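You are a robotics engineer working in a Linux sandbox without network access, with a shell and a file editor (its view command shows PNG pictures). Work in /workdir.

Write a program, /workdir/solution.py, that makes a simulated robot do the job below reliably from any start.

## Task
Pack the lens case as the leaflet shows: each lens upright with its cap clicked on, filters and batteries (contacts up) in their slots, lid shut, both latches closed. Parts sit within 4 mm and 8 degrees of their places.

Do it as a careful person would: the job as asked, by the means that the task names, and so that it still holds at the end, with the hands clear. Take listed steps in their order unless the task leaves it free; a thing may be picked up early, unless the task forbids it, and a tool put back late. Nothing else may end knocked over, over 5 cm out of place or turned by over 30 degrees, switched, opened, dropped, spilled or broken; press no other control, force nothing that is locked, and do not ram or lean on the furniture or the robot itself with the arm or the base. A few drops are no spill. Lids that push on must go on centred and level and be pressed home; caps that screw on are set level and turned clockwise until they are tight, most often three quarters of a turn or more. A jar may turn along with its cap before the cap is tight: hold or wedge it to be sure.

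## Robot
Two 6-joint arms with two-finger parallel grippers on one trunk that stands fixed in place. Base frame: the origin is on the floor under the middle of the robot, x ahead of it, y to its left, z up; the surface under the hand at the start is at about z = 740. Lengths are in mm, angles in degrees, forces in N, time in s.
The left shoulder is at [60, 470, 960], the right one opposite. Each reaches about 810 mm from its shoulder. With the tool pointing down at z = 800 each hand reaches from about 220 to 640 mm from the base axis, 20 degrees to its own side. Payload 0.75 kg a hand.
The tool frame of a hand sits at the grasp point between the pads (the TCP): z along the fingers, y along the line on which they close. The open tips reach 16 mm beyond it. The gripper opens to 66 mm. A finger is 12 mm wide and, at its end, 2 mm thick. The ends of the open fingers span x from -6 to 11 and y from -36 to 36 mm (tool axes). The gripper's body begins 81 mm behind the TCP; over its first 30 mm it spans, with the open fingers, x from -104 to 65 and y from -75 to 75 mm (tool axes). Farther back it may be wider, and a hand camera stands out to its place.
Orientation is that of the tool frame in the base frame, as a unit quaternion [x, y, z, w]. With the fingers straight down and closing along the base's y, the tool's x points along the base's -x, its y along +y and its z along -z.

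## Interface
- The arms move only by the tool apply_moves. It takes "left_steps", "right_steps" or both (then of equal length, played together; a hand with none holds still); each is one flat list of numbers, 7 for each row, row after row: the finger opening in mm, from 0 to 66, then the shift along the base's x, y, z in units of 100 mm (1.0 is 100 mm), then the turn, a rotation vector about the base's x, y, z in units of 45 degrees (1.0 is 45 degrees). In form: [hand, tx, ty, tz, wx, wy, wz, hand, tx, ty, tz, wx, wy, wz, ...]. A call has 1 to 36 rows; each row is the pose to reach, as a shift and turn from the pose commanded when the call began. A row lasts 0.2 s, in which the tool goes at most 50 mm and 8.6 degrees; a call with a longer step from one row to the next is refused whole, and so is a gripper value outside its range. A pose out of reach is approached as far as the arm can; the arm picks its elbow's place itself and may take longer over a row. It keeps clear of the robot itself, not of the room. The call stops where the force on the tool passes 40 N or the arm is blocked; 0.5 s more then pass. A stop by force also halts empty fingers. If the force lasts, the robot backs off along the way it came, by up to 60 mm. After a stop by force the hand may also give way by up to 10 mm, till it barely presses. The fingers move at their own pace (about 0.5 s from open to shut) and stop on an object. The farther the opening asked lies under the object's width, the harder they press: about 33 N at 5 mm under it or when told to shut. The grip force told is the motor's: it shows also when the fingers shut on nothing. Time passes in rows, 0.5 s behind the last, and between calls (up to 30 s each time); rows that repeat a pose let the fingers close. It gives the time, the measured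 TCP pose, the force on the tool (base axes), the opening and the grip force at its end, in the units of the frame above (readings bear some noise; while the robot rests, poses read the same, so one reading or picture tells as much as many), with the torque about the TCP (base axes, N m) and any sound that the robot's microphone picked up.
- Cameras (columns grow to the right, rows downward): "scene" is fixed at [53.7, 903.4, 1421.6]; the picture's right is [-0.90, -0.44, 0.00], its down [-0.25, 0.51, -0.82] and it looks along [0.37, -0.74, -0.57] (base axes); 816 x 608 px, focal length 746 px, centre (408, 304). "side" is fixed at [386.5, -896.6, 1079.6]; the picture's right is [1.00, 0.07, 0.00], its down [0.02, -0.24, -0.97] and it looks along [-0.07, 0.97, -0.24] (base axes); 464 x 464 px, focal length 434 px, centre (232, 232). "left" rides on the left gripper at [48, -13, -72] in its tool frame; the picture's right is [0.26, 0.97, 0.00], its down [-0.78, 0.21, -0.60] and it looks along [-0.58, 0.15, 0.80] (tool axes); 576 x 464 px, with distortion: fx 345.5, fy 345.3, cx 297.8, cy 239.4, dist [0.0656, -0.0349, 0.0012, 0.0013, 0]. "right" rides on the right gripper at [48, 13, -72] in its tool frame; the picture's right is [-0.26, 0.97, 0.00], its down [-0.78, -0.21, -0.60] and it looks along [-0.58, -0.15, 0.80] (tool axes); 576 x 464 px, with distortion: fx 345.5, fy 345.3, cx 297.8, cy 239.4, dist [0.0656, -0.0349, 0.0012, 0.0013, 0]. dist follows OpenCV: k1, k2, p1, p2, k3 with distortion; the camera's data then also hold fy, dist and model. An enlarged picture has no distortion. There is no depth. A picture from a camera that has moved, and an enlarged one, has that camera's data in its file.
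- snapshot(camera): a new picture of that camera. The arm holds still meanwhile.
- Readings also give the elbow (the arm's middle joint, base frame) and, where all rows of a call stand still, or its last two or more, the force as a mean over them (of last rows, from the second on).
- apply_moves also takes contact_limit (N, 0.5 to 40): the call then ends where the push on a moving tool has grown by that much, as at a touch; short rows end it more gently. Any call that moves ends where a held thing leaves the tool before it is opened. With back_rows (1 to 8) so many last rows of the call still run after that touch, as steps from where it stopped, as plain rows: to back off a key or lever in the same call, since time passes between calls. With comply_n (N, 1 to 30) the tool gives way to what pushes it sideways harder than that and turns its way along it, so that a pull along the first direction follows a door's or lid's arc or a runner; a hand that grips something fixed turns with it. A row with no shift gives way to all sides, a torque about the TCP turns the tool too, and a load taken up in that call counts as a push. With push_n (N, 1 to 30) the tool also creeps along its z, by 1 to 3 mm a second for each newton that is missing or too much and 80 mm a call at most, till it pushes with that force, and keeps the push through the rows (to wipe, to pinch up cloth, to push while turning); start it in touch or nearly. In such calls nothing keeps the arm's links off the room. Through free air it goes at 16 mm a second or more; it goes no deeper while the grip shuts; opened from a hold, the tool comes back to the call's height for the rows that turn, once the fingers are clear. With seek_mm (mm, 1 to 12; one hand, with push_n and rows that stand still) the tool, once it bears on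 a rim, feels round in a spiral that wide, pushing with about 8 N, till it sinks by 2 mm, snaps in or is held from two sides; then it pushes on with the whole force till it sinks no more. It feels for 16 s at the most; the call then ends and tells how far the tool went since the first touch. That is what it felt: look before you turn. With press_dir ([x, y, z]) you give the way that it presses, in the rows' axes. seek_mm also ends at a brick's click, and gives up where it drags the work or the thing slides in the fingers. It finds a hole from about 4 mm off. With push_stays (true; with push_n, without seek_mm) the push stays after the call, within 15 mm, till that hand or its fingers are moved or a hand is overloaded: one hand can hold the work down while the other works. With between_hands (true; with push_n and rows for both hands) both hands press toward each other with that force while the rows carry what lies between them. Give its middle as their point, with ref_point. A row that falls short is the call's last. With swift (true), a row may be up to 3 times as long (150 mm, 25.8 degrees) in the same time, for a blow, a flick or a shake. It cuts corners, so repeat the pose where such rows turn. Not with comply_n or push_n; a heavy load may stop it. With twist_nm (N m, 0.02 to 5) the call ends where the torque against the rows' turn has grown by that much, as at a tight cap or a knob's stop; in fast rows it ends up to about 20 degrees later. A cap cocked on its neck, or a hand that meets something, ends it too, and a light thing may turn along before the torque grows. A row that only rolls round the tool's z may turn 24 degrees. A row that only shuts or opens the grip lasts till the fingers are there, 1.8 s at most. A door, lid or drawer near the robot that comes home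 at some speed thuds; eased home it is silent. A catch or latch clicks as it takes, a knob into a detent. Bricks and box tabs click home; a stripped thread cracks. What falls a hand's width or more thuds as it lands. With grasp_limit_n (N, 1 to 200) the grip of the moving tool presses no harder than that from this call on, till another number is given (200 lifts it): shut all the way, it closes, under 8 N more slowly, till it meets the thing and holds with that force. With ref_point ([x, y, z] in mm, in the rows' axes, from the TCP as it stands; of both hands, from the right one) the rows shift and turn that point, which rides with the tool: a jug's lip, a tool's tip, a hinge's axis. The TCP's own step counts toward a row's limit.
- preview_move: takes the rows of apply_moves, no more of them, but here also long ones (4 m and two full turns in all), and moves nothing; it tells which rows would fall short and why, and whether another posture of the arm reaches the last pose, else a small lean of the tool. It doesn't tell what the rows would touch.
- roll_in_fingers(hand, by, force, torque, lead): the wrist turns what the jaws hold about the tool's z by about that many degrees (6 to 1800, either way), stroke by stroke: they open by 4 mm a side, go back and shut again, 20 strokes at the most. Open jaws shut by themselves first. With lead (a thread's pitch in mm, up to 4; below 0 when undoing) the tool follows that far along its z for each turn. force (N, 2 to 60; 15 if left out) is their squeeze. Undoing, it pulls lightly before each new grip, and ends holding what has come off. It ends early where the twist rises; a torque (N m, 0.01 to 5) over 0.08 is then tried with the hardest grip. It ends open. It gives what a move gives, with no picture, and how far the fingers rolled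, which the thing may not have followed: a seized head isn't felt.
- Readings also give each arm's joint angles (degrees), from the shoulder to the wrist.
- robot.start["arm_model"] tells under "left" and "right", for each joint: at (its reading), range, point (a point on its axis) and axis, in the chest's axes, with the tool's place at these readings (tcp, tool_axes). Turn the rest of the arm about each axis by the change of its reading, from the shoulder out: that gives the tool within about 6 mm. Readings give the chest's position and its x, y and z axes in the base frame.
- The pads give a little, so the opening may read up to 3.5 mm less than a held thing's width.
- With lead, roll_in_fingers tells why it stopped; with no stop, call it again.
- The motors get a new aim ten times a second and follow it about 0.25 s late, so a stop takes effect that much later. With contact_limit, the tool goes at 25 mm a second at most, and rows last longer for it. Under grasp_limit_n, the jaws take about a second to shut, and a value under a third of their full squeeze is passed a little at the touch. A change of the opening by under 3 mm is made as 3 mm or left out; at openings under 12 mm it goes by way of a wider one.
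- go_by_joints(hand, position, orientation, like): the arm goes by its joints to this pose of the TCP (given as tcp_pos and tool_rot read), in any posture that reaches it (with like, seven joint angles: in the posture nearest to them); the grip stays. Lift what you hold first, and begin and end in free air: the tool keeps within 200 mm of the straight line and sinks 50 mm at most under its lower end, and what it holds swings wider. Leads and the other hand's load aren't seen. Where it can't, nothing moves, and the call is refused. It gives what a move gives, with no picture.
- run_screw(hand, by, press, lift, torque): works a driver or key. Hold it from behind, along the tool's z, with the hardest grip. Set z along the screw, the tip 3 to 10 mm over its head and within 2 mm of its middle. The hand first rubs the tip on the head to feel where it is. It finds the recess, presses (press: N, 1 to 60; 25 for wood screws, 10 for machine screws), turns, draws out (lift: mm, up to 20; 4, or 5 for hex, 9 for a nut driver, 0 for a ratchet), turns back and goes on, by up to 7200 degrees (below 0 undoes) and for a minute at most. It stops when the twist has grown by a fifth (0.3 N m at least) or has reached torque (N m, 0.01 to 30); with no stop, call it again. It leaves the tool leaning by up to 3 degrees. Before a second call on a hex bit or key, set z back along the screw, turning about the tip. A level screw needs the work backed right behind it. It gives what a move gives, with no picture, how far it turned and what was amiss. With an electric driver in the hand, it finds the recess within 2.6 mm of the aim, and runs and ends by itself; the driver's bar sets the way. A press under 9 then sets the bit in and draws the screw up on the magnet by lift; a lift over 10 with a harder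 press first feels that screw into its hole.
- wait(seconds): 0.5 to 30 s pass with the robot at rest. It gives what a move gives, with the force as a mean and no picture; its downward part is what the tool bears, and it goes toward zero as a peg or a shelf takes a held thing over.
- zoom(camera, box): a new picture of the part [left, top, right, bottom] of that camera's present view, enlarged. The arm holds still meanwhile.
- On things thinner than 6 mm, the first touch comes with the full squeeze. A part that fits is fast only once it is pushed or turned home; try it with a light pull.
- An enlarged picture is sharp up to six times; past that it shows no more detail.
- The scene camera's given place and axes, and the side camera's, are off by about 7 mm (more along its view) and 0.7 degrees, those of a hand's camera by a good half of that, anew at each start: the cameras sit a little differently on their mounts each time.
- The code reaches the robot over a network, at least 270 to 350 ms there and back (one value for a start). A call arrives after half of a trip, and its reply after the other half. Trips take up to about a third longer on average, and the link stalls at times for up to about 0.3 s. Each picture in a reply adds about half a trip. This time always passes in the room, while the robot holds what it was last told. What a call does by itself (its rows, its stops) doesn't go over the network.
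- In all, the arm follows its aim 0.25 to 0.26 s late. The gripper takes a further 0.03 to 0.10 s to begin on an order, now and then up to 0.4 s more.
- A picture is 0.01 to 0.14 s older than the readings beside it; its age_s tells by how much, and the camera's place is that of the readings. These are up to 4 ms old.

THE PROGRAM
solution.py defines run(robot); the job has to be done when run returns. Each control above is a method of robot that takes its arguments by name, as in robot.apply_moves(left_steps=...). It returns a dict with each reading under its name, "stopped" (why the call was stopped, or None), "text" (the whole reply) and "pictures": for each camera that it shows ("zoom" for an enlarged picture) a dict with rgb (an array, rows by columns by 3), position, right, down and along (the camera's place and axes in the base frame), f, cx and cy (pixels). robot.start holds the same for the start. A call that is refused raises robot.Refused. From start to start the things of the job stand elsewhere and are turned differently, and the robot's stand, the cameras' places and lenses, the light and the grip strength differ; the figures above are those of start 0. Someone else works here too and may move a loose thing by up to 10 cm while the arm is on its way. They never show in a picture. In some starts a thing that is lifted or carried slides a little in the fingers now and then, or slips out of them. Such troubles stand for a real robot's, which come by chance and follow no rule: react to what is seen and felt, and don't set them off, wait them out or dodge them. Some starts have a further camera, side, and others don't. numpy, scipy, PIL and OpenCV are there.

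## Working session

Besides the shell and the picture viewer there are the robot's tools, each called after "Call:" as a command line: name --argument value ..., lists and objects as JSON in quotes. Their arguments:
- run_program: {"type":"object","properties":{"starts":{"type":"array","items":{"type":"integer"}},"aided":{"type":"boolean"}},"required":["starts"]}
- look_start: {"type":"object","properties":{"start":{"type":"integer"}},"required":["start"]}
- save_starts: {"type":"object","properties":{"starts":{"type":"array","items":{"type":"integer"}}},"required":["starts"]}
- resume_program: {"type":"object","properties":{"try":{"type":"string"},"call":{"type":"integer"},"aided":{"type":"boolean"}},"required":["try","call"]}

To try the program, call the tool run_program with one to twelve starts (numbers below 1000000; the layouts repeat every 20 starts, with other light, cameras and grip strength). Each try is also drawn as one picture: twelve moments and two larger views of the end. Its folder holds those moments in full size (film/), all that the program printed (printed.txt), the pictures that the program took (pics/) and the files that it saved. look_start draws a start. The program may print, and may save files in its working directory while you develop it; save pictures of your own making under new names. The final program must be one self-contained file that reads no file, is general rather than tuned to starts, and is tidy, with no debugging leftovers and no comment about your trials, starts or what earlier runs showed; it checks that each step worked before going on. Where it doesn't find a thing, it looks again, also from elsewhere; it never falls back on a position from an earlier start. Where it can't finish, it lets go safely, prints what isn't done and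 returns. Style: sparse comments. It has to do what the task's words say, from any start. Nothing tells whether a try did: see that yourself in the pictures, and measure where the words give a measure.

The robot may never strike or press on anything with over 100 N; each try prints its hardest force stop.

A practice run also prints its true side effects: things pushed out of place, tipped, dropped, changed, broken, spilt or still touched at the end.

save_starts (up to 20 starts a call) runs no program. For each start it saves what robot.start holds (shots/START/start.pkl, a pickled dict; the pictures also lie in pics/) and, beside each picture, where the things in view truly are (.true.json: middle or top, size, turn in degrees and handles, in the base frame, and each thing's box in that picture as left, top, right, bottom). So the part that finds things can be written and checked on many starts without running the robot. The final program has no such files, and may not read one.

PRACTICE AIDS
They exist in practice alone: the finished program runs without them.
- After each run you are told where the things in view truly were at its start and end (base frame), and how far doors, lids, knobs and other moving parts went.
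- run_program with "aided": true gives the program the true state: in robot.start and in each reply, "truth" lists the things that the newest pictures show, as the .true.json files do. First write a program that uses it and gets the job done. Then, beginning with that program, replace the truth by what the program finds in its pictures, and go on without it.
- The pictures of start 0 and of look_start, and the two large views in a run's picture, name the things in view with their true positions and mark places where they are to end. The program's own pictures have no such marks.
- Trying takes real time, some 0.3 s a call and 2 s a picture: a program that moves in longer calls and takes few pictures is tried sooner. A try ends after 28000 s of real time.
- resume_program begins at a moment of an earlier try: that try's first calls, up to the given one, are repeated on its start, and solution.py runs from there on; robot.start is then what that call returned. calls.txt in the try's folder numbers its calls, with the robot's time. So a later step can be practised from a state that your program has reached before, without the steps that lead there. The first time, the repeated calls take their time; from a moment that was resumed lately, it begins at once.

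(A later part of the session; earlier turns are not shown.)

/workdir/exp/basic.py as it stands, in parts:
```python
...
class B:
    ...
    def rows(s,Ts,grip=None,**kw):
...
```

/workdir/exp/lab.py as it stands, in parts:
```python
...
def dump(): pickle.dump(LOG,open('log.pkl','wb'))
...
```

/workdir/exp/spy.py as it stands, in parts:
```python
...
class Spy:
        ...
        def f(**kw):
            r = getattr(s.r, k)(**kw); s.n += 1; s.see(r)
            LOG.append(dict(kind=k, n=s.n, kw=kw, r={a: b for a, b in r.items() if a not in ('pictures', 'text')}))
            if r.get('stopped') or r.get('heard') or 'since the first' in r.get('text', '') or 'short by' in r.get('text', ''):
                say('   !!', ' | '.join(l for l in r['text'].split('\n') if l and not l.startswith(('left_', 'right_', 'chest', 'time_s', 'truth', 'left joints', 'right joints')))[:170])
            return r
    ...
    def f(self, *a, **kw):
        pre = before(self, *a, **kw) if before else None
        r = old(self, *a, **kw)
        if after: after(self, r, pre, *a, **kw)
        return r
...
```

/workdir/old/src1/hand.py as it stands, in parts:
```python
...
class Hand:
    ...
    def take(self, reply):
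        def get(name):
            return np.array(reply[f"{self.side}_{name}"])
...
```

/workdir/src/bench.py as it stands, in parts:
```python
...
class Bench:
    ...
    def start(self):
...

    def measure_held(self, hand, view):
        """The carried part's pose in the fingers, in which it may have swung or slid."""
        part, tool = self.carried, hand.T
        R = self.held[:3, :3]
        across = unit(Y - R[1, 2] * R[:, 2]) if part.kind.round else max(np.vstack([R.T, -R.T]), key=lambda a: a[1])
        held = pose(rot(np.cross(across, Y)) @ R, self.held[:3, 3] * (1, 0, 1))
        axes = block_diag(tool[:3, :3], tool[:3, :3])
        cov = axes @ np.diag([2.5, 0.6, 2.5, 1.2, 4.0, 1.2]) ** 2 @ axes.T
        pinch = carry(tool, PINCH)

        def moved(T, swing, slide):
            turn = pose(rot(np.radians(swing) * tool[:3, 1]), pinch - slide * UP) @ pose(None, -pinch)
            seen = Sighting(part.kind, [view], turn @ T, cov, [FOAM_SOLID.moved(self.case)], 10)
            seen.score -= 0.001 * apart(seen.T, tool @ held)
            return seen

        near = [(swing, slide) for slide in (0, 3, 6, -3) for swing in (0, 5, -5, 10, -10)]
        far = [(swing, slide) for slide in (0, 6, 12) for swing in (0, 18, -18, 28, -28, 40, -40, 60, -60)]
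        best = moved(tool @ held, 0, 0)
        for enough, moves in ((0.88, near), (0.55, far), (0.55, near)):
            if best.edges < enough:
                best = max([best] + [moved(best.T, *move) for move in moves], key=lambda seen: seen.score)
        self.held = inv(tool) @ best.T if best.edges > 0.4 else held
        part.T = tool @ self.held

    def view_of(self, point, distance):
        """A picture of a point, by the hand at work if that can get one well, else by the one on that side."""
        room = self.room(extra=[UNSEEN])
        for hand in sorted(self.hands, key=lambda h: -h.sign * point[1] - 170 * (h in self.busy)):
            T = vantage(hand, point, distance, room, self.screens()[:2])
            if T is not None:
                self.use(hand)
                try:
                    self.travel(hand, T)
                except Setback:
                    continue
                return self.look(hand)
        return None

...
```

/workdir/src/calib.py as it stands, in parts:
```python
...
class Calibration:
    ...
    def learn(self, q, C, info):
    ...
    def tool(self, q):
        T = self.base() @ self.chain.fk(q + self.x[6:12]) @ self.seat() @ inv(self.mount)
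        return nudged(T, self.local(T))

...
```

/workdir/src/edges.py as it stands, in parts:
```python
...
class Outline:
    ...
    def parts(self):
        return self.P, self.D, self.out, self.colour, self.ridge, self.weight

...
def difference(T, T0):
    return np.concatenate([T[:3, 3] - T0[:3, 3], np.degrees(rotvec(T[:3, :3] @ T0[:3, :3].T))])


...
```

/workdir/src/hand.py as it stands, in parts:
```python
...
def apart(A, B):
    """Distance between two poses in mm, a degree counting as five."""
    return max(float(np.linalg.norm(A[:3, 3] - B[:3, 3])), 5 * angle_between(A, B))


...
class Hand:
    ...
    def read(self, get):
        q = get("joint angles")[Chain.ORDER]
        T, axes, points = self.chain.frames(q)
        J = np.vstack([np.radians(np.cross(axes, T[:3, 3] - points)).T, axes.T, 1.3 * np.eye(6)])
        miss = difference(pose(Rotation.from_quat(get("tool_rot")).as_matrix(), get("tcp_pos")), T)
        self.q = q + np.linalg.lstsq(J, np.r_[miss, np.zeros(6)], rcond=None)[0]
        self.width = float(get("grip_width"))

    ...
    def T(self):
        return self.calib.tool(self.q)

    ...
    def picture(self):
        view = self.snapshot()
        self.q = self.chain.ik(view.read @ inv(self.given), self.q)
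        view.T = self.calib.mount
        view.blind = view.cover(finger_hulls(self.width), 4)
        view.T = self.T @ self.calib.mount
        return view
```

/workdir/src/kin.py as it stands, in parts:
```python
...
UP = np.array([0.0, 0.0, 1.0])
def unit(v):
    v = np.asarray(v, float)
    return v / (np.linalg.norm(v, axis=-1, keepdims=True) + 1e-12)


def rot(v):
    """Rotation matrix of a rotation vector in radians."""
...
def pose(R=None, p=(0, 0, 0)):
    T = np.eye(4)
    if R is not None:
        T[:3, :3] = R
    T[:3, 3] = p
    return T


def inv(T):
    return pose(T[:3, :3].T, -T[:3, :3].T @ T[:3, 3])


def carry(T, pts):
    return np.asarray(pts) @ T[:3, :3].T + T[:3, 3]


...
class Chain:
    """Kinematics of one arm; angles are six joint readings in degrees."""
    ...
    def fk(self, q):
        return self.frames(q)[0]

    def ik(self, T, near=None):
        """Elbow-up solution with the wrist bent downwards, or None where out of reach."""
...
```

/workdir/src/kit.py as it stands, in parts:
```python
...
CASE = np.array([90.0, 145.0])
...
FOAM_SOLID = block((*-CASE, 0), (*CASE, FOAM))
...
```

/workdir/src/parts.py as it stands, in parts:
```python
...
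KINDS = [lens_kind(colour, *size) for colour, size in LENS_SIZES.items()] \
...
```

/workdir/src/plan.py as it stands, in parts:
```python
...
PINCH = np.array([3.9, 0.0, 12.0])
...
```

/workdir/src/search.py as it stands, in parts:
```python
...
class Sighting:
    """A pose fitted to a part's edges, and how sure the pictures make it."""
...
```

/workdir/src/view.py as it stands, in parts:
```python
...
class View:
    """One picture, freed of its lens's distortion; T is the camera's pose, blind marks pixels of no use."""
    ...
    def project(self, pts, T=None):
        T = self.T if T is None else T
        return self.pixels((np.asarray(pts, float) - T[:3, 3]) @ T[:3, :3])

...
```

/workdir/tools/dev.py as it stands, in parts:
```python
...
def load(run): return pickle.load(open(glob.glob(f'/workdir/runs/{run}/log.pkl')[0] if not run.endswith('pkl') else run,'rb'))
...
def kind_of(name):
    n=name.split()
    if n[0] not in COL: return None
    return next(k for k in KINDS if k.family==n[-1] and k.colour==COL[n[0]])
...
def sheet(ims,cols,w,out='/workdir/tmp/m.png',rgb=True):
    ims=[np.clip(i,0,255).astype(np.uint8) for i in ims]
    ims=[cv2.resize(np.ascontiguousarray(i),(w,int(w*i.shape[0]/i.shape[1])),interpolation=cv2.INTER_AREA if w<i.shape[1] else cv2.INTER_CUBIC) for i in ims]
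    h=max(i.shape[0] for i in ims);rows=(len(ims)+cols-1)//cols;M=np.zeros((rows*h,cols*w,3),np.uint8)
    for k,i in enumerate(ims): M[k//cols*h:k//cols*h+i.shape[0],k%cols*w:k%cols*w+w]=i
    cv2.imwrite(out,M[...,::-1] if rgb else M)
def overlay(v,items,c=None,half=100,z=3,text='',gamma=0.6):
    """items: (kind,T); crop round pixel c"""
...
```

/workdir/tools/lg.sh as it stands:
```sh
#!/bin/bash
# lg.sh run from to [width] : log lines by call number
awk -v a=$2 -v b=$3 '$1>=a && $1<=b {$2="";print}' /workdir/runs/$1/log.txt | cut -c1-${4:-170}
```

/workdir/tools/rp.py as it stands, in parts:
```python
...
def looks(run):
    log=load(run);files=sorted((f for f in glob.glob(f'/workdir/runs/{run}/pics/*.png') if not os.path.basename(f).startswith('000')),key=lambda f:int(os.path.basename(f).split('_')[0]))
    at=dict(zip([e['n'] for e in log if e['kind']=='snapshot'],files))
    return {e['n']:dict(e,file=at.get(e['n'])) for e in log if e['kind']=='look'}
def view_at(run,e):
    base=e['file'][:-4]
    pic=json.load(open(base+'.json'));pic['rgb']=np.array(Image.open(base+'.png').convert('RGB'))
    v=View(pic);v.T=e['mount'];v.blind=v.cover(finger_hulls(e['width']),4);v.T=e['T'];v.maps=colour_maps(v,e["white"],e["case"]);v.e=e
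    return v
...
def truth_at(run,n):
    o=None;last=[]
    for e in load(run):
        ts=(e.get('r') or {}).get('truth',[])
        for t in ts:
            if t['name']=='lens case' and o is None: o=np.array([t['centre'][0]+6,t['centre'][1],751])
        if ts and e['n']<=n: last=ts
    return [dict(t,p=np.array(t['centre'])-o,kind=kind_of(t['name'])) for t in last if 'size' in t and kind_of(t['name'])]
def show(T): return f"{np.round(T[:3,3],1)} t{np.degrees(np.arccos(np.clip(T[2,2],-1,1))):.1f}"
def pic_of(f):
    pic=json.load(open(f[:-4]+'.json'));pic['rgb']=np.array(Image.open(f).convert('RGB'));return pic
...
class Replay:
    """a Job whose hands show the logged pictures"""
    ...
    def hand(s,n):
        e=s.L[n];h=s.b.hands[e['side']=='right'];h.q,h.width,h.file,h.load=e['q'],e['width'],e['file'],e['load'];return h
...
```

```bash
cd /workdir && cat > tmp/b3.py <<'EOF'
exec(open('/workdir/tools/rp.py').read())
for run in sys.argv[1:]:
    R=Replay(run);log=R.log;rows={'left':[],'right':[]}
    for k,e in enumerate(log):
        if e['kind']=='hop':
            nx=[f for f in log[k+1:k+5] if f['kind']=='look' and f['n']==e['n']+1]
            if not nx: continue
            h=R.b.hands[e['side']=='right'];r=[f for f in log[max(0,k-3):k] if f['kind']=='apply_moves'][-1]['r'];s=e['side']
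            tcp=pose(Rotation.from_quat(r[s+'_tool_rot']).as_matrix(),r[s+'_tcp_pos'])
            qj=np.array(r[s+'_joint angles'])[Chain.ORDER]
            rows[s].append(np.r_[difference(h.chain.fk(nx[0]['q']),h.chain.fk(e['q']))[:3],difference(h.chain.fk(e['q']),tcp)[:3],difference(h.chain.fk(qj),tcp)[:3],nx[0]['q']-e['q']])
    for s,a in rows.items():
        if a: a=np.array(a);print(run,s,len(a),'look-hop',a[:,:3].mean(0),a[:,:3].std(0),'hopq-tcp',a[:,3:6].mean(0),a[:,3:6].std(0),'jq-tcp',a[:,6:9].std(0),'\n     dq',a[:,9:].mean(0),a[:,9:].std(0))
EOF
python3 tmp/b3.py 025_start0 025_start2 025_start5 025_start1 025_start16; python3 - <<'EOF'
exec(open('/workdir/tools/rp.py').read())
log=load('025_start2')
print([e for e in log if e['kind']=='snapshot'][5])
print(json.load(open(looks('025_start2')[49]['file'][:-4]+'.json')))
print([e['r'] for e in log if e['kind']=='apply_moves' and e['n']==48])
EOF
```

```text
025_start0 left 84 look-hop [ 1.02  0.47 -0.35] [0.72 0.74 0.41] hopq-tcp [-0.    0.01 -0.  ] [0.01 0.01 0.01] jq-tcp [0.26 0.22 0.31] 
     dq [-0.07  0.17 -0.25 -0.1   0.18 -0.02] [0.08 0.22 0.39 0.13 0.19 0.16]
025_start0 right 88 look-hop [ 0.01  1.59 -0.07] [0.94 0.6  0.18] hopq-tcp [ 0.    0.01 -0.01] [0.01 0.01 0.01] jq-tcp [0.26 0.21 0.26] 
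     dq [ 0.09  0.25 -0.46  0.15  0.17 -0.03] [0.1  0.17 0.35 0.09 0.15 0.1 ]
025_start2 left 52 look-hop [-1.03  1.05 -0.28] [0.44 0.72 0.23] hopq-tcp [ 0.  0. -0.] [0.01 0.01 0.01] jq-tcp [0.26 0.24 0.27] 
     dq [-0.05 -0.15  0.34  0.04 -0.06 -0.09] [0.1  0.11 0.2  0.08 0.16 0.09]
025_start2 right 70 look-hop [-1.44 -0.31  0.19] [0.67 1.03 0.4 ] hopq-tcp [ 0.01  0.01 -0.01] [0.01 0.02 0.01] jq-tcp [0.27 0.22 0.33] 
     dq [ 0.06 -0.3   0.55  0.08 -0.21  0.  ] [0.09 0.25 0.51 0.08 0.23 0.1 ]
025_start5 left 103 look-hop [-0.47  1.13  0.07] [0.62 0.67 0.2 ] hopq-tcp [-0.01  0.01  0.01] [0.01 0.01 0.01] jq-tcp [0.27 0.23 0.28] 
     dq [-0.09 -0.2   0.35  0.09 -0.11 -0.11] [0.09 0.18 0.32 0.09 0.18 0.12]
025_start5 right 123 look-hop [-2.19  0.73  0.14] [0.76 0.72 0.44] hopq-tcp [ 0. -0. -0.] [0.01 0.01 0.01] jq-tcp [0.27 0.25 0.35] 
     dq [ 0.21 -0.1   0.14  0.    0.09  0.2 ] [0.09 0.17 0.34 0.06 0.15 0.08]
025_start1 left 44 look-hop [ 0.59 -0.12 -0.44] [0.3  0.33 0.26] hopq-tcp [0. 0. 0.] [0.01 0.01 0.01] jq-tcp [0.25 0.23 0.34] 
     dq [-0.    0.13 -0.14 -0.09 -0.    0.04] [0.03 0.05 0.09 0.09 0.07 0.08]
025_start1 right 62 look-hop [0.89 1.07 0.06] [0.65 0.76 0.32] hopq-tcp [ 0.01  0.   -0.  ] [0.01 0.02 0.01] jq-tcp [0.28 0.26 0.29] 
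     dq [ 0.02  0.21 -0.38 -0.06  0.05 -0.04] [0.06 0.13 0.22 0.1  0.09 0.06]
025_start16 left 55 look-hop [-0.6   0.96 -0.08] [0.66 0.63 0.23] hopq-tcp [-0.    0.01  0.01] [0.01 0.01 0.01] jq-tcp [0.25 0.24 0.23] 
     dq [-0.09 -0.16  0.34  0.06 -0.15 -0.11] [0.14 0.17 0.29 0.14 0.21 0.14]
025_start16 right 90 look-hop [-1.81 -0.83  0.01] [0.78 0.86 0.49] hopq-tcp [ 0.01  0.01 -0.  ] [0.01 0.01 0.01] jq-tcp [0.26 0.26 0.33] 
     dq [ 0.12 -0.36  0.66 -0.09 -0.2   0.17] [0.09 0.23 0.49 0.12 0.24 0.15]
{'kind': 'snapshot', 'n': 14, 'kw': {'camera': 'right'}, 'r': {'stopped': None, 'taken': '', 'truth': [{'name': 'wide lens', 'centre': [293.0, 234.0, 776.0], 'size': [44.0, 44.0, 50.0], 'yaw': 47.0, 'tilt': 0, 'foot_top_z': [751.0, 801.0]}, {'name': 'normal lens', 'centre': [313.0, 399.0, 779.0], 'size': [49.0, 49.0, 56.0], 'yaw': -170.0, 'tilt': 0, 'foot_top_z': [751.0, 807.0]}, {'name': 'portrait lens', 'centre': [416.0, 224.0, 782.0], 'size': [54.0, 54.0, 62.0], 'yaw': -16.0, 'tilt': 0, 'foot_top_z': [751.0, 813.0]}, {'name': 'long lens', 'centre': [425.0, 345.0, 785.0], 'size': [59.0, 59.0, 68.0], 'yaw': -90.0, 'tilt': 0, 'foot_top_z': [751.0, 819.0]}, {'name': 'amber filter', 'centre': [330.0, -245.0, 778.0], 'size': [7.0, 50.0, 50.0], 'yaw': -90.0, 'tilt': 0, 'foot_top_z': [753.0, 803.0]}, {'name': 'daylight filter', 'centre': [330.0, -295.0, 778.0], 'size': [7.0, 50.0, 50.0], 'yaw': -90.0, 'tilt': 0, 'foot_top_z': [753.0, 803.0]}, {'name': 'dense filter', 'centre': [330.0, -195.0, 778.0], 'size': [7.0, 50.0, 50.0], 'yaw': -90.0, 'tilt': 0, 'foot_top_z': [753.0, 803.0]}, {'name': 'camera battery', 'centre': [502.0, 371.0, 779.0], 'size': [21.0, 38.0, 56.0], 'yaw': 161.0, 'tilt': 0, 'foot_top_z': [751.0, 807.0]}, {'name': 'camera battery', 'centre': [331.0, 317.0, 779.0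], 'size': [21.0, 38.0, 56.0], 'yaw': -132.0, 'tilt': 0, 'foot_top_z': [751.0, 807.0]}, {'name': 'wide lens cap', 'centre': [544.0, -366.0, 756.0], 'size': [44.0, 44.0, 11.0], 'yaw': 66.0, 'tilt': 0, 'foot_top_z': [751.0, 762.0]}, {'name': 'normal lens cap', 'centre': [407.0, -189.0, 756.0], 'size': [49.0, 49.0, 11.0], 'yaw': -75.0, 'tilt': 0, 'foot_top_z': [751.0, 762.0]}, {'name': 'portrait lens cap', 'centre': [573.0, -190.0, 756.0], 'size': [54.0, 54.0, 11.0], 'yaw': 158.0, 'tilt': 31, 'foot_top_z': [733.0, 778.0]}, {'name': 'long lens cap', 'centre': [444.0, -327.0, 756.0], 'size': [59.0, 59.0, 11.0], 'yaw': -147.0, 'tilt': 0, 'foot_top_z': [751.0, 762.0]}, {'name': 'lens case lid', 'centre': [552.0, 20.0, 882.0], 'handles': [[535.0, 20.0, 978.0]], 'moves': 'turns', 'axis': [0.0, 1.0, 0.0], 'pivot': [497.0, 20.0, 796.0], 'now': 100.0, 'shut_open': [0.0, 100.0]}, {'name': 'lens case', 'centre': [399.0, 20.0, 773.0], 'size': [290.0, 192.0, 45.0], 'yaw': -90.0, 'tilt': 0, 'foot_top_z': [751.0, 796.0]}, {'name': 'work board', 'centre': [425.0, 20.0, 752.0], 'size': [800.0, 290.0, 25.0], 'yaw': -90.0, 'tilt': 0, 'foot_top_z': [740.0, 765.0]}]}}
{'position': [451.6, 125.1, 940.1], 'right': [-0.0147, -0.9977, 0.0661], 'down': [-0.9346, 0.0373, 0.3537], 'along': [-0.3553, -0.0565, -0.933], 'f': 345.5, 'cx': 297.8, 'cy': 239.4, 'fy': 345.3, 'dist': [0.0656, -0.0349, 0.0012, 0.0013, 0], 'model': 'radial', 'age_s': 0.124}
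[{'stopped': None, 'time_s': 116.9, 'left_tcp_pos': [423.8, 119.2, 857.8], 'left_tool_rot': [0.981, -0.131, 0.142, 0.016], 'left_force': [0.7, -0.5, 1.3], 'left_moment': [0.02, 0.13, 0.01], 'left_grip_width': 42.7, 'left_gripper_force': 23.4, 'left_joint angles': [47.5, 28.4, 0.0, 90.7, -12.2, 47.7, -140.6], 'left_elbow': [192.1, 326.0, 1194.9], 'right_tcp_pos': [322.2, -398.1, 1013.7], 'right_tool_rot': [0.023, 0.995, 0.026, 0.096], 'right_force': [2.0, 0.5, 0.6], 'right_moment': [-0.08, 0.01, 0.06], 'right_grip_width': 66.1, 'right_gripper_force': 0.1, 'right_joint angles': [15.7, -23.1, 0.0, 122.7, -0.4, 69.1, 18.4], 'right_elbow': [-0.9, -487.0, 1259.1], "left joints allow a turn about the tool's z of": [30.0, -310.0], 'chest position': [0.0, 0.1, 959.9], 'chest axes': [[1.0, 0.0, 0.0], [0.0, 1.0, 0.0], [0.0, 0.0, 1.0]], 'truth': [{'name': 'wide lens', 'centre': [433.0, 124.0, 832.0], 'size': [44.0, 44.0, 50.0], 'yaw': -112.0, 'tilt': 5, 'foot_top_z': [805.0, 860.0]}, {'name': 'normal lens', 'centre': [313.0, 399.0, 779.0], 'size': [49.0, 49.0, 56.0], 'yaw': -170.0, 'tilt': 0, 'foot_top_z': [751.0, 807.0]}, {'name': 'portrait lens', 'centre': [416.0, 224.0, 782.0], 'size': [54.0, 54.0, 62.0], 'yaw': -16.0, 'tilt': 0, 'foot_top_z': [751.0, 813.0]}, {'name': 'long lens', 'centre': [425.0, 345.0, 785.0], 'size': [59.0, 59.0, 68.0], 'yaw': -90.0, 'tilt': 0, 'foot_top_z': [751.0, 819.0]}, {'name': 'amber filter', 'centre': [330.0, -245.0, 778.0], 'size': [7.0, 50.0, 50.0], 'yaw': -90.0, 'tilt': 0, 'foot_top_z': [753.0, 803.0]}, {'name': 'daylight filter', 'centre': [330.0, -295.0, 778.0], 'size': [7.0, 50.0, 50.0], 'yaw': -90.0, 'tilt': 0, 'foot_top_z': [753.0, 803.0]}, {'name': 'dense filter', 'centre': [330.0, -195.0, 778.0], 'size': [7.0, 50.0, 50.0], 'yaw': -90.0, 'tilt':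 0, 'foot_top_z': [753.0, 803.0]}, {'name': 'camera battery', 'centre': [502.0, 371.0, 779.0], 'size': [21.0, 38.0, 56.0], 'yaw': 161.0, 'tilt': 0, 'foot_top_z': [751.0, 807.0]}, {'name': 'camera battery', 'centre': [331.0, 317.0, 779.0], 'size': [21.0, 38.0, 56.0], 'yaw': -132.0, 'tilt': 0, 'foot_top_z': [751.0, 807.0]}, {'name': 'wide lens cap', 'centre': [544.0, -366.0, 756.0], 'size': [44.0, 44.0, 11.0], 'yaw': 66.0, 'tilt': 0, 'foot_top_z': [751.0, 762.0]}, {'name': 'normal lens cap', 'centre': [407.0, -189.0, 756.0], 'size': [49.0, 49.0, 11.0], 'yaw': -75.0, 'tilt': 0, 'foot_top_z': [751.0, 762.0]}, {'name': 'portrait lens cap', 'centre': [573.0, -190.0, 756.0], 'size': [54.0, 54.0, 11.0], 'yaw': 158.0, 'tilt': 31, 'foot_top_z': [733.0, 778.0]}, {'name': 'long lens cap', 'centre': [444.0, -327.0, 756.0], 'size': [59.0, 59.0, 11.0], 'yaw': -147.0, 'tilt': 0, 'foot_top_z': [751.0, 762.0]}, {'name': 'lens case', 'centre': [399.0, 20.0, 773.0], 'size': [290.0, 192.0, 45.0], 'yaw': -90.0, 'tilt': 0, 'foot_top_z': [751.0, 796.0]}, {'name': 'left case latch', 'centre': [287.0, 105.0, 780.0], 'handles': [[270.0, 105.0, 784.0]], 'moves': 'turns', 'axis': [0.0, -1.0, 0.0], 'pivot': [307.0, 105.0, 774.0], 'now': 75.0, 'shut_open': [0.0, 75.0]}, {'name': 'work board', 'centre': [425.0, 20.0, 752.0], 'size': [800.0, 290.0, 25.0], 'yaw': -90.0, 'tilt': 0, 'foot_top_z': [740.0, 765.0]}]}]
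```

```bash
cd /workdir && cat > tmp/b4.py <<'EOF'
exec(open('/workdir/tools/rp.py').read())
def tcp(r,s): return pose(Rotation.from_quat(r[s+'_tool_rot']).as_matrix(),r[s+'_tcp_pos'])
for run in sys.argv[1:]:
    R=Replay(run);log=R.log;n0=int(run.split('start')[1]);st=pickle.load(open(f'/workdir/shots/{n0}/start.pkl','rb'))
    for k,s in enumerate(('left','right')):
        G0=inv(tcp(st,s))@View(st['pictures'][s]).read
        calls={e['n']:e for e in log if e['kind'] in('apply_moves','wait','go_by_joints')}
        first=sorted(R.files)[k];Gi=inv(tcp(calls[first-1]['r'],s))@View(pic_of(R.files[first])).read
        ds=[]
        for e in log:
            if e['kind']=='hop' and e['side']==s and e['n']+1 in R.files and len(ds)<40:
                j=json.load(open(R.files[e['n']+1][:-4]+'.json'));C=pose(Rotation.from_matrix(np.array([j['right'],j['down'],j['along']]).T).as_matrix(),j['position'])
                ds.append(difference(inv(tcp(calls[e['n']]['r'],s))@C,G0))
        print(run,s,'start',G0[:3,3],'init',difference(Gi,G0),'hops',np.mean(ds,0),np.std(ds,0))
EOF
python3 tmp/b4.py 025_start0 025_start2 025_start5; sed -n 1,12p runs/025_start0/calls.txt | cut -c1-120
```

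```text
025_start0 left start [ 47.42 -12.75 -71.41] init [-0.06 -0.04  0.02 -0.04 -0.02  0.01] hops [1.41 0.09 0.08 0.12 0.02 0.06] [0.43 0.66 0.33 0.08 0.09 0.05]
025_start0 right start [ 48.18  13.93 -72.26] init [-0.1  -0.1   0.   -0.    0.01 -0.  ] hops [ 0.55 -1.79  0.14  0.21 -0.05 -0.1 ] [0.58 0.66 0.23 0.07 0.08 0.04]
025_start2 left start [ 48.66 -11.9  -71.65] init [-0.1   0.   -0.    0.01  0.   -0.  ] hops [-0.17 -1.19  0.26  0.03 -0.14  0.05] [0.84 0.6  0.38 0.07 0.1  0.05]
025_start2 right start [ 49.48  12.43 -72.07] init [ 0.    0.1  -0.1  -0.01 -0.    0.  ] hops [-1.43  0.25 -0.14 -0.02 -0.07 -0.06] [0.87 0.93 0.2  0.09 0.08 0.06]
025_start5 left start [ 48.23 -11.7  -71.25] init [ 0.06 -0.04  0.03  0.02  0.01  0.01] hops [ 0.45 -1.49 -0.22 -0.09 -0.08  0.04] [0.67 0.69 0.45 0.06 0.05 0.05]
025_start5 right start [ 49.53  13.5  -71.97] init [-0.1   0.1  -0.    0.06  0.04 -0.  ] hops [-2.06 -1.41 -0.2   0.01 -0.11 -0.01] [0.55 0.36 0.36 0.06 0.05 0.05]
1 1.7 s wait
2 2.0 s snapshot
3 4.1 s wait
4 4.4 s snapshot
5 6.4 s go_by_joints
6 9.7 s go_by_joints
7 10.0 s snapshot
8 10.5 s snapshot
9 14.0 s apply_moves
10 14.3 s snapshot
11 15.9 s apply_moves
12 23.9 s apply_moves
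```

```bash
cd /workdir && cat > tmp/b5.py <<'EOF'
exec(open('/workdir/tools/rp.py').read())
def tcp(r,s): return pose(Rotation.from_quat(r[s+'_tool_rot']).as_matrix(),r[s+'_tcp_pos'])
for run in sys.argv[1:]:
    R=Replay(run);log=R.log;n0=int(run.split('start')[1]);st=pickle.load(open(f'/workdir/shots/{n0}/start.pkl','rb'))
    calls={e['n']:e for e in log if e['kind'] in('apply_moves','wait','go_by_joints')}
    for k,s in enumerate(('left','right')):
        G0=inv(tcp(st,s))@View(st['pictures'][s]).read;c=0
        for n,e in R.L.items():
            a,b=calls.get(n-1),calls.get(n+1)
            if e['side']!=s or not a or not b: continue
            steps=b['kw'].get(s+'_steps')
            if b['kind']=='apply_moves' and (steps is None or len(steps)==7) and c<7:
                j=json.load(open(e['file'][:-4]+'.json'));C=pose(Rotation.from_matrix(np.array([j['right'],j['down'],j['along']]).T).as_matrix(),j['position']);c+=1
                A,B=tcp(a['r'],s),tcp(b['r'],s)
                print(run[4:],s[0],n,'tcp',A[:3,3].round(),'after-before',difference(B,A)[:3],'cam-before',difference(C@inv(G0),A),'q',e['q'].round())
EOF
python3 tmp/b5.py 025_start0 025_start5
```

```text
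start0 l 75 tcp [431. 124. 847.] after-before [ 1.8 -1.2  2.6] cam-before [ 1.87  0.63 -0.17  0.12  0.04 -0.09] q [  45.   35.   79.   -6.   62. -129.]
start0 l 102 tcp [431.  73. 846.] after-before [ 0.3 -0.2  0.9] cam-before [ 0.08  1.01 -0.12  0.02 -0.01 -0.04] q [ 45.  35.  83.   7.  47. -16.]
start0 l 137 tcp [434.   5. 849.] after-before [0.3 0.  1.3] cam-before [ 0.25  0.99 -0.06  0.1   0.05 -0.07] q [50. 45. 62.  4. 57. -9.]
start0 l 243 tcp [430. 125. 858.] after-before [ 0.6 -0.1  3.4] cam-before [ 1.33  0.96  0.23  0.12  0.11 -0.07] q [ 45.  38.  72.  -7.  73. -83.]
start0 l 610 tcp [354. 154. 939.] after-before [-0.1 -0.4  0.1] cam-before [ 0.23  0.41  0.   -0.01  0.08  0.04] q [46. 29. 73.  2. 95. 10.]
start0 l 641 tcp [315. 347. 898.] after-before [-0.2  0.5 -0.6] cam-before [ 0.46  0.48  0.06  0.06 -0.04  0.02] q [ 25.  13. 111.   2.  84.   7.]
start0 l 652 tcp [293. 335. 901.] after-before [-0.3  0.1 -0.2] cam-before [ 0.2   0.38 -0.12  0.02  0.   -0.02] q [ 28.   3. 120.   2.  74.  11.]
start0 r 280 tcp [428.  60. 832.] after-before [1.5 1.  2.4] cam-before [-0.58  2.36 -0.03  0.13  0.08  0.2 ] q [  59.   55.   49.  -14.   54. -147.]
start0 r 285 tcp [425.  61. 868.] after-before [ 0.6 -0.3  1. ] cam-before [-0.09  2.22  0.05  0.16  0.13  0.16] q [  59.   53.   46.  -13.   60. -148.]
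start0 r 332 tcp [432.  -8. 874.] after-before [0.1 1.1 4.2] cam-before [0.12 2.6  0.02 0.21 0.05 0.17] q [  54.   55.   38.   -7.   83. -125.]
start0 r 374 tcp [430. -80. 884.] after-before [0.6 0.2 0.8] cam-before [0.37 2.45 0.07 0.24 0.12 0.08] q [  47.   42.   59.   -0.   79. -133.]
start0 r 409 tcp [356. 134. 868.] after-before [0.1 0.2 1. ] cam-before [ 1.51  1.02  0.35  0.15 -0.18 -0.1 ] q [ 60.  52.  51.  18.  45. -40.]
start0 r 451 tcp [361.  93. 862.] after-before [0.3 0.2 0.9] cam-before [ 1.51  1.27  0.4   0.11 -0.15  0.07] q [ 59.  51.  50.  11.  58. -34.]
start0 r 515 tcp [ 327. -192.  854.] after-before [0.2 0.2 0.4] cam-before [-0.98  1.43 -0.2   0.05  0.2   0.09] q [ 50.  22. 102.  -7.  65. 143.]
start5 l 70 tcp [428. 131. 848.] after-before [ 0.3 -0.5  0.7] cam-before [-0.13  1.94  0.68 -0.06  0.09 -0.08] q [  44.   34.   81.   -5.   62. -131.]
start5 l 83 tcp [512. 497. 832.] after-before [ 0.7 -0.4  3.2] cam-before [-1.03  1.9  -0.04 -0.21 -0.04  0.14] q [ -23.   46.   81.   49.   87. -133.]
start5 l 102 tcp [423.  71. 844.] after-before [ 0.2 -0.4  1. ] cam-before [-1.25  1.39  0.43 -0.08  0.12 -0.05] q [ 59.  43.  72. -35.  68. -80.]
start5 l 125 tcp [432.   5. 853.] after-before [ 0.6 -0.3  1.1] cam-before [-0.86  0.66  0.44 -0.06 -0.1  -0.01] q [ 50.  44.  63.   6.  57. -11.]
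start5 l 208 tcp [426. 133. 875.] after-before [ 0.2 -0.8  0.9] cam-before [ 0.66  1.63  0.3  -0.08  0.08 -0.08] q [  41.   33.   77.    5.   69. -170.]
start5 l 244 tcp [426. 132. 861.] after-before [ 0.3 -0.4  0.8] cam-before [-1.03  1.59  0.7  -0.14 -0.01 -0.09] q [ 44.  33.  81.  -5.  64. -98.]
start5 l 280 tcp [428. 130. 863.] after-before [ 0.1 -0.5  1. ] cam-before [-0.9   1.26  0.45 -0.1   0.01 -0.07] q [ 45.  36.  74.  -6.  71. -85.]
start5 r 300 tcp [ 419. -243.  884.] after-before [-0.7 -2.1  0.7] cam-before [-2.32 -0.68  0.08 -0.06  0.08 -0.05] q [ 30.  17. 102.   6.  56. 128.]
start5 r 425 tcp [418. -10. 871.] after-before [0.2 0.6 1. ] cam-before [-2.85  0.39  0.01 -0.08  0.12  0.04] q [  54.   41.   66.   -6.   58. -152.]
start5 r 461 tcp [418.  -5. 873.] after-before [1.2 1.8 3.7] cam-before [-2.66  1.03  0.4  -0.02  0.22 -0.08] q [  53.   49.   48.   -0.   77. -126.]
start5 r 503 tcp [424. -78. 882.] after-before [0.7 0.3 1.6] cam-before [-2.16  1.18  1.18  0.01  0.03 -0.02] q [  47.   39.   64.    1.   74. -132.]
start5 r 539 tcp [419. -79. 880.] after-before [0.3 0.4 0.9] cam-before [-2.6   1.01  0.34 -0.05  0.16  0.03] q [  48.   36.   71.   -2.   68. -134.]
start5 r 575 tcp [417. -80. 879.] after-before [0.2 0.3 1.1] cam-before [-2.85  1.03  0.52 -0.08  0.08  0.03] q [  48.   35.   74.   -2.   65. -144.]
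start5 r 611 tcp [418. -79. 881.] after-before [0.3 0.4 0.7] cam-before [-2.54  1.4   0.39  0.03  0.09 -0.03] q [  48.   37.   69.   -1.   71. -130.]
```

```bash
cd /workdir && cat > tmp/b6.py <<'EOF'
exec(open('/workdir/tools/rp.py').read())
for run in sys.argv[1:]:
    for mode in (0,1):
        R=Replay(run);log=R.log;res={'left':[],'right':[]};last=None;prev={}
        for e in log:
            if e['kind'] in('apply_moves','wait','go_by_joints'): last=e['r']
            if e['kind']=='look' and e['score']>45 and e['n']<500:
                s=e['side'];h=R.b.hands[s=='right']
                h.read(lambda name:np.array(last[f'{s}_{name}']));q=h.q if mode else e['q']
                d=difference(e['T'],h.calib.tool(q)@h.calib.mount);near=s in prev and np.abs(prev[s]-q).max()<6;prev[s]=q
                h.calib.learn(q,e['T'],np.diag([4,4,4,100,100,100.]))
                if e['n']>37: res[s].append((near,np.linalg.norm(d[:3]),np.linalg.norm(d[3:])))
        a=np.array(res['left']+res['right']);print(run,'tcp' if mode else 'pic','near',a[a[:,0]>0,1:].mean(0),'far',a[a[:,0]==0,1:].mean(0))
EOF
python3 tmp/b6.py 025_start0 025_start5 025_start2 025_start16
```

```text
025_start0 pic near [0.2  0.03] far [0.36 0.06]
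025_start0 tcp near [0.27 0.06] far [0.39 0.08]
025_start5 pic near [0.21 0.03] far [0.34 0.06]
025_start5 tcp near [0.28 0.07] far [0.33 0.08]
025_start2 pic near [0.21 0.04] far [0.28 0.06]
025_start2 tcp near [0.33 0.09] far [0.4  0.08]
025_start16 pic near [0.23 0.03] far [0.55 0.09]
025_start16 tcp near [0.3  0.06] far [0.57 0.12]
```

```bash
cd /workdir && cp -r src old/src3
python3 - <<'EOF'
s=open('src/hand.py').read()
s=s.replace('''        self.q = self.chain.ik(view.read @ inv(self.given), self.q)
''','')
open('src/hand.py','w').write(s)
s=open('src/bench.py').read()
a=s.index('    def measure_held');b=s.index('    def view_of')
s=s[:a]+'''    def take(self, hand, part, width):
        """Notes a part as held; the pads have centred and squared it."""
        held = inv(hand.T) @ part.T
        R = held[:3, :3]
        across = unit(Y - R[1, 2] * R[:, 2]) if part.kind.round else max(np.vstack([R.T, -R.T]), key=lambda a: a[1])
        self.held = self.anchor = pose(rot(np.cross(across, Y)) @ R, held[:3, 3] * (1, 0, 1))
        self.carried, self.width, self.play = part, width, 1.0
        part.packed, hand.load = False, part.kind.mass

    def measure_held(self, hand, view):
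        """The carried part's pose in the fingers; only a clearly better match shows that it has slid or swung."""
        part, tool = self.carried, hand.T
        pinch, axis, before = carry(tool, PINCH), tool[:3, 1], tool @ self.anchor
        axes = block_diag(tool[:3, :3], tool[:3, :3])
        still = axes @ np.diag(self.play * np.array([1, 0.6, 1, 1, 1, 1])) ** 2 @ axes.T
        slips = np.array([[0, 0, 2, 0, 0, 0], 3 * np.r_[np.radians(np.cross(axis, before[:3, 3] - pinch)), axis]])
        solids = [FOAM_SOLID.moved(self.case)]

        def moved(swing, slide):
            turn = pose(rot(np.radians(swing) * axis), pinch - slide * UP) @ pose(None, -pinch)
            seen = Sighting(part.kind, [view], turn @ before, still + slips.T @ slips, solids, 10)
            seen.score -= 0.07 + 0.001 * apart(seen.T, before)
            return seen

        near = [(swing, slide) for slide in (0, 3, 6, -3) for swing in (0, 5, -5, 10, -10)]
        far = [(swing, slide) for slide in (-8, 0, 5, 10, 15) for swing in (0, 18, -18, 28, -28, 40, -40, 60, -60)]
        best = unmoved = Sighting(part.kind, [view], before, still, solids, 3 + 4 * self.play)
        for enough, moves in ((0.85, near), (0.55, far)):
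            if best.edges < enough:
                best = max([best] + [moved(*move) for move in moves], key=lambda seen: seen.score)
        if best.edges > 0.4:
            self.held = inv(tool) @ best.T
            if best is not unmoved or self.play > 0.3:
                self.anchor, self.play = self.held, 0.3
        part.T = tool @ self.held

'''+s[b:]
open('src/bench.py','w').write(s)
EOF
cat > tmp/b7.py <<'EOF'
exec(open('/workdir/tools/rp.py').read())
import pickle
def tilt(T,k): return np.degrees(np.arccos(min(1,abs(T[2,2]))))
rows=[]
for run in sys.argv[1:]:
    R=Replay(run);b=R.b;log=R.log;prevparts=None;closed={};carried=None;ts=[]
    o=None
    for e in log:
        r=e.get('r') or {}
        if r.get('truth'):
            ts=r['truth']
            if o is None: o=next((np.array([t['centre'][0]+6,t['centre'][1],751]) for t in ts if t['name']=='lens case'),None)
        if e['kind'] in('apply_moves','wait','go_by_joints'):
            for h in b.hands:
                h.read(lambda name:np.array(r[f'{h.side}_{name}']))
                st=e['kw'].get(h.side+'_steps')
                if st and len(st)==7 and st[0]==0: closed[h.side]=h.T
                if st and len(st)==7 and st[0]>0: carried=None
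            if 'seek_mm' in e['kw']: b.play=2.0
        if e['kind']=='look':
            e=R.L[e['n']];h=b.hands[e['side']=='right']
            if e['score']>30: h.calib.learn(h.q,e['T'],np.diag([4,4,4,100,100,100.]))
            if e['carried'] is not None and not(run.endswith('13') and h.side=='right'):
                p=b.parts[e['carried']];b.case=e['case'];tool=e['T']@inv(e['mount'])
                class H: T=tool
                first=carried is None
                if first:
                    class H0: T=closed[h.side]
                    p.T=prevparts[e['carried']];b.take(H0,p,0);carried=p
                a0=b.anchor;b.measure_held(H,view_at(run,e))
                tr=min((t for t in ts if 'size' in t and kind_of(t['name']) is p.kind),key=lambda t:np.linalg.norm(t['centre']-o-p.T[:3,3]),default=None)
                if tr:
                    old=e['parts'][e['carried']];tp=tr['centre']-o;tt=min(tr['tilt'],180-tr['tilt'])
                    rows.append((run,e['n'],p.name,first,np.hypot(*(p.T[:3,3]-tp)[:2]),p.T[2,3]-tp[2],tilt(p.T,p.kind)-tt,np.hypot(*(old[:3,3]-tp)[:2]),old[2,3]-tp[2],tilt(old,p.kind)-tt,apart(a0,b.anchor)))
            prevparts=e['parts']
pickle.dump(rows,open(f'/workdir/tmp/held_{sys.argv[1]}.pkl','wb'))
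EOF
cat > tmp/b8.py <<'EOF'
import pickle,glob,numpy as np
np.set_printoptions(precision=2,suppress=True)
rows=[r for f in glob.glob('/workdir/tmp/held_*.pkl') for r in pickle.load(open(f,'rb'))]
for fam in ('lens','cap','amber filter','blue filter','grey filter','battery'):
    a=np.abs(np.array([r[4:10] for r in rows if r[2].endswith(fam)]));print(fam,len(a),'new rms',np.sqrt((a**2).mean(0))[:3],'bad',(a[:,:3]>[1.6,2,2.5]).sum(0),'old rms',np.sqrt((a**2).mean(0))[3:],'bad',(a[:,3:]>[1.6,2,2.5]).sum(0))
bad=[r for r in rows if r[4]>1.8 or abs(r[5])>2.5 or abs(r[6])>2.5];print(len(bad))
last=None
for r in bad:
    if last is None or (r[0],r[2])!=last: print(r[0][4:],r[1],r[2],r[3],np.array(r[4:]))
    last=(r[0],r[2])
EOF
(time python3 tmp/b7.py 025_start0 025_start1 025_start2 025_start5 025_start6) 2>&1 | tail -4 & python3 tmp/b7.py 025_start7 025_start8 025_start11 025_start16 025_start17; wait; python3 tmp/b8.py
```

```text
real	2m1.080s
user	1m56.653s
sys	0m3.767s
lens 270 new rms [0.68 0.51 0.53] bad [3 1 0] old rms [0.77 0.61 0.91] bad [ 9  5 10]
cap 475 new rms [0.53 0.37 0.58] bad [0 0 4] old rms [0.53 0.34 0.47] bad [0 0 0]
amber filter 87 new rms [0.6  0.63 0.46] bad [0 0 0] old rms [0.51 0.65 0.61] bad [0 1 1]
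blue filter 105 new rms [0.87 2.03 1.01] bad [ 5 17  5] old rms [0.74 1.97 1.12] bad [ 5 12  6]
grey filter 127 new rms [ 7.96  9.21 10.11] bad [25 25 14] old rms [ 7.88  8.12 10.85] bad [25 28 20]
battery 123 new rms [1.14 1.64 0.83] bad [7 3 4] old rms [0.81 0.72 1.93] bad [4 1 8]
59
start7 453 red cap False [ 0.26  0.14  2.85  0.18 -0.39  0.85  0.  ]
start7 561 blue filter True [0.43 3.9  0.74 0.44 3.89 0.75 9.94]
start8 446 blue filter False [ 1.61 -3.49  0.61  0.78 -0.2   0.44  6.44]
start11 458 battery False [  0.71 -11.94  -0.19   2.75  -0.82  12.69  11.39]
start16 53 green lens True [ 1.97  0.51 -0.48  1.97  0.51 -0.52  4.09]
start0 527 grey filter True [ 4.52 -5.62  0.9   0.71 -1.66  0.98  6.27]
start1 430 blue filter True [ 0.21  5.45  3.76  0.29  4.85  3.97 47.35]
start1 536 battery True [ 1.64  0.78  3.34  1.32  0.37  2.98 10.52]
start5 440 yellow cap True [ 1.45 -1.82  2.94  1.16 -1.26  2.06  8.22]
start6 426 blue filter True [ 1.44  0.03  5.85  1.91 -5.14  6.22 28.17]
start6 557 battery True [ 0.87 -5.64 -1.61  0.85 -5.16 -1.36 26.3 ]
```

```bash
cd /workdir && python3 - <<'EOF'
exec(open('/workdir/tools/rp.py').read())
ims=[]
for run,n in (('025_start1',430),('025_start6',426),('025_start6',557),('025_start7',561),('025_start8',446),('025_start11',458)):
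    L=looks(run);e=L[n];v=view_at(run,e);k=e['carried'];T=e['parts'][k]
    tr=[t for t in truth_at(run,n) if t['kind'] is KINDS[k]];tr=min(tr,key=lambda t:np.linalg.norm(t['p']-T[:3,3]))
    tool=e['T']@inv(e['mount']);H=inv(tool)@T
    print(run,n,show(T),'true',tr['p'],tr['tilt'],tr['yaw'],'held',H[:3,3],'w',e['width'])
    ims.append(overlay(v,[(KINDS[k],T)],v.project(T[:3,3]),130,2,text=f'{run} {n}',gamma=0.7))
sheet(ims,3,520)
EOF
tools/lg.sh 025_start1 420 431 120; tools/lg.sh 025_start6 550 558 120
```

```text
025_start1 430 [ -73.8 -314.8   82.9] t5.0 true [ -74. -315.   78.] 1 -89.0 held [ 3.72  0.5  31.48] w 49.2
025_start6 426 [ -75.2 -316.9   70.9] t6.2 true [ -75. -315.   76.] 0 -90.0 held [-3.67  0.2  29.32] w 49.0
025_start6 557 [ 64.2 357.2  60.8] t91.4 true [ 64. 358.  66.] 90 160.0 held [15.75  0.98 26.75] w 20.4
025_start7 561 [ -75.1 -314.6   65.9] t1.7 true [ -75. -315.   62.] 1 -90.0 held [15.41  0.3  31.  ] w 49.0
025_start8 446 [-51.4  70.5  69.8] t0.4 true [-52.  70.  70.] 0 -90.0 held [ 7.67 -0.06 23.56] w 6.0
025_start11 458 [ 64.4 360.4  45.2] t13.7 true [ 63. 358.  46.] 179 72.0 held [7.08 0.06 9.67] w 37.2
420  look r 217 d1.2/0.1 case[0.0, -0.1, 0.0] gc0.89/0.7/0.6 af0.86/0.2/0.5
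420  confirm e0.92 off [1.7, -0.1, 2.4] amber filter [-49.3, 112.3, 32.9] t0.2 true [-49.0, 112.0, 33.0] t0
420  DONE amber filter [-49.3, 112.3, 32.9] t0.2 true [-49.0, 112.0, 33.0] t0
420  PACK blue filter [-73.9, -318.6, 38.9] t14.3 true [-75.0, -315.0, 27.0] t0
420  pick blue filter [-73.9, -318.6, 38.9] t14.3 true [-75.0, -315.0, 27.0] t0
420  plan 16 options 1 places cpu 0.0
421  fingers 64 -> 64.0 at [-47.3, 113.4, 117.4]
423  travel r [-74.4, -312.3, 99.4] h80 t6 s180 miss [-0.8, -0.4, -0.8] cpu 0.0
424  look r 228 d1.7/0.2 case[0.2, -0.3, 0.1] bf0.47/-0.0/1.0 gf0.88/0.5/0.7
425  hop miss [-1.1, 0.4, -0.8] bias [-0.2, -0.1, 0.1, -0.2, 0.0, -0.0]
426  look r 209 d1.3/0.2 case[0.1, -0.3, 0.1] bf0.43/-0.0/1.0 gf0.86/0.4/0.7
428  fingers 0 -> 49.2 at [-75.0, -313.6, 64.4]
430  look r 215 d1.1/0.1 case[0.2, -0.3, 0.0] bf0.29/0.4/0.8 bf0.28/0.4/0.8 bf0.28/0.2/0.8 bf0.47/0.6/0.7 bf0.27/0.0/0.8
430  plan 0 options 20 places cpu 1.0
430  put at [-49.9, 27.6, 33.0] [0.0, 0.0, 1.0] depth 32.0
431  travel r [-50.0, 25.6, 111.6] h84 t11 s180 miss [1.2, -0.6, 0.7] cpu 0.1
550  hop miss [1.4, 0.0, 0.9] bias [-0.2, 0.1, -0.1, -0.1, 0.1, 0.0]
551  look l 89 d1.6/0.1 case[-0.2, 0.2, 0.2] b0.51/0.7/1.0
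552  hop miss [-0.2, -0.5, 0.5] bias [-0.3, 0.1, -0.1, -0.1, 0.0, -0.0]
553  look l 90 d1.6/0.1 case[-0.2, 0.2, 0.2] b0.50/0.7/1.0
555  fingers 0 -> 20.4 at [73.5, 383.9, 23.1]
557  look l 95 d1.6/0.1 case[-0.2, 0.2, 0.2] b0.92/0.5/0.6 w20.4 n1 battery [64.2, 357.2, 60.8] t91.4 true [64.0, 358.0,
557  put at [-49.9, -100.0, 36.0] [0.0, -0.0, 1.0] depth 32.0
```

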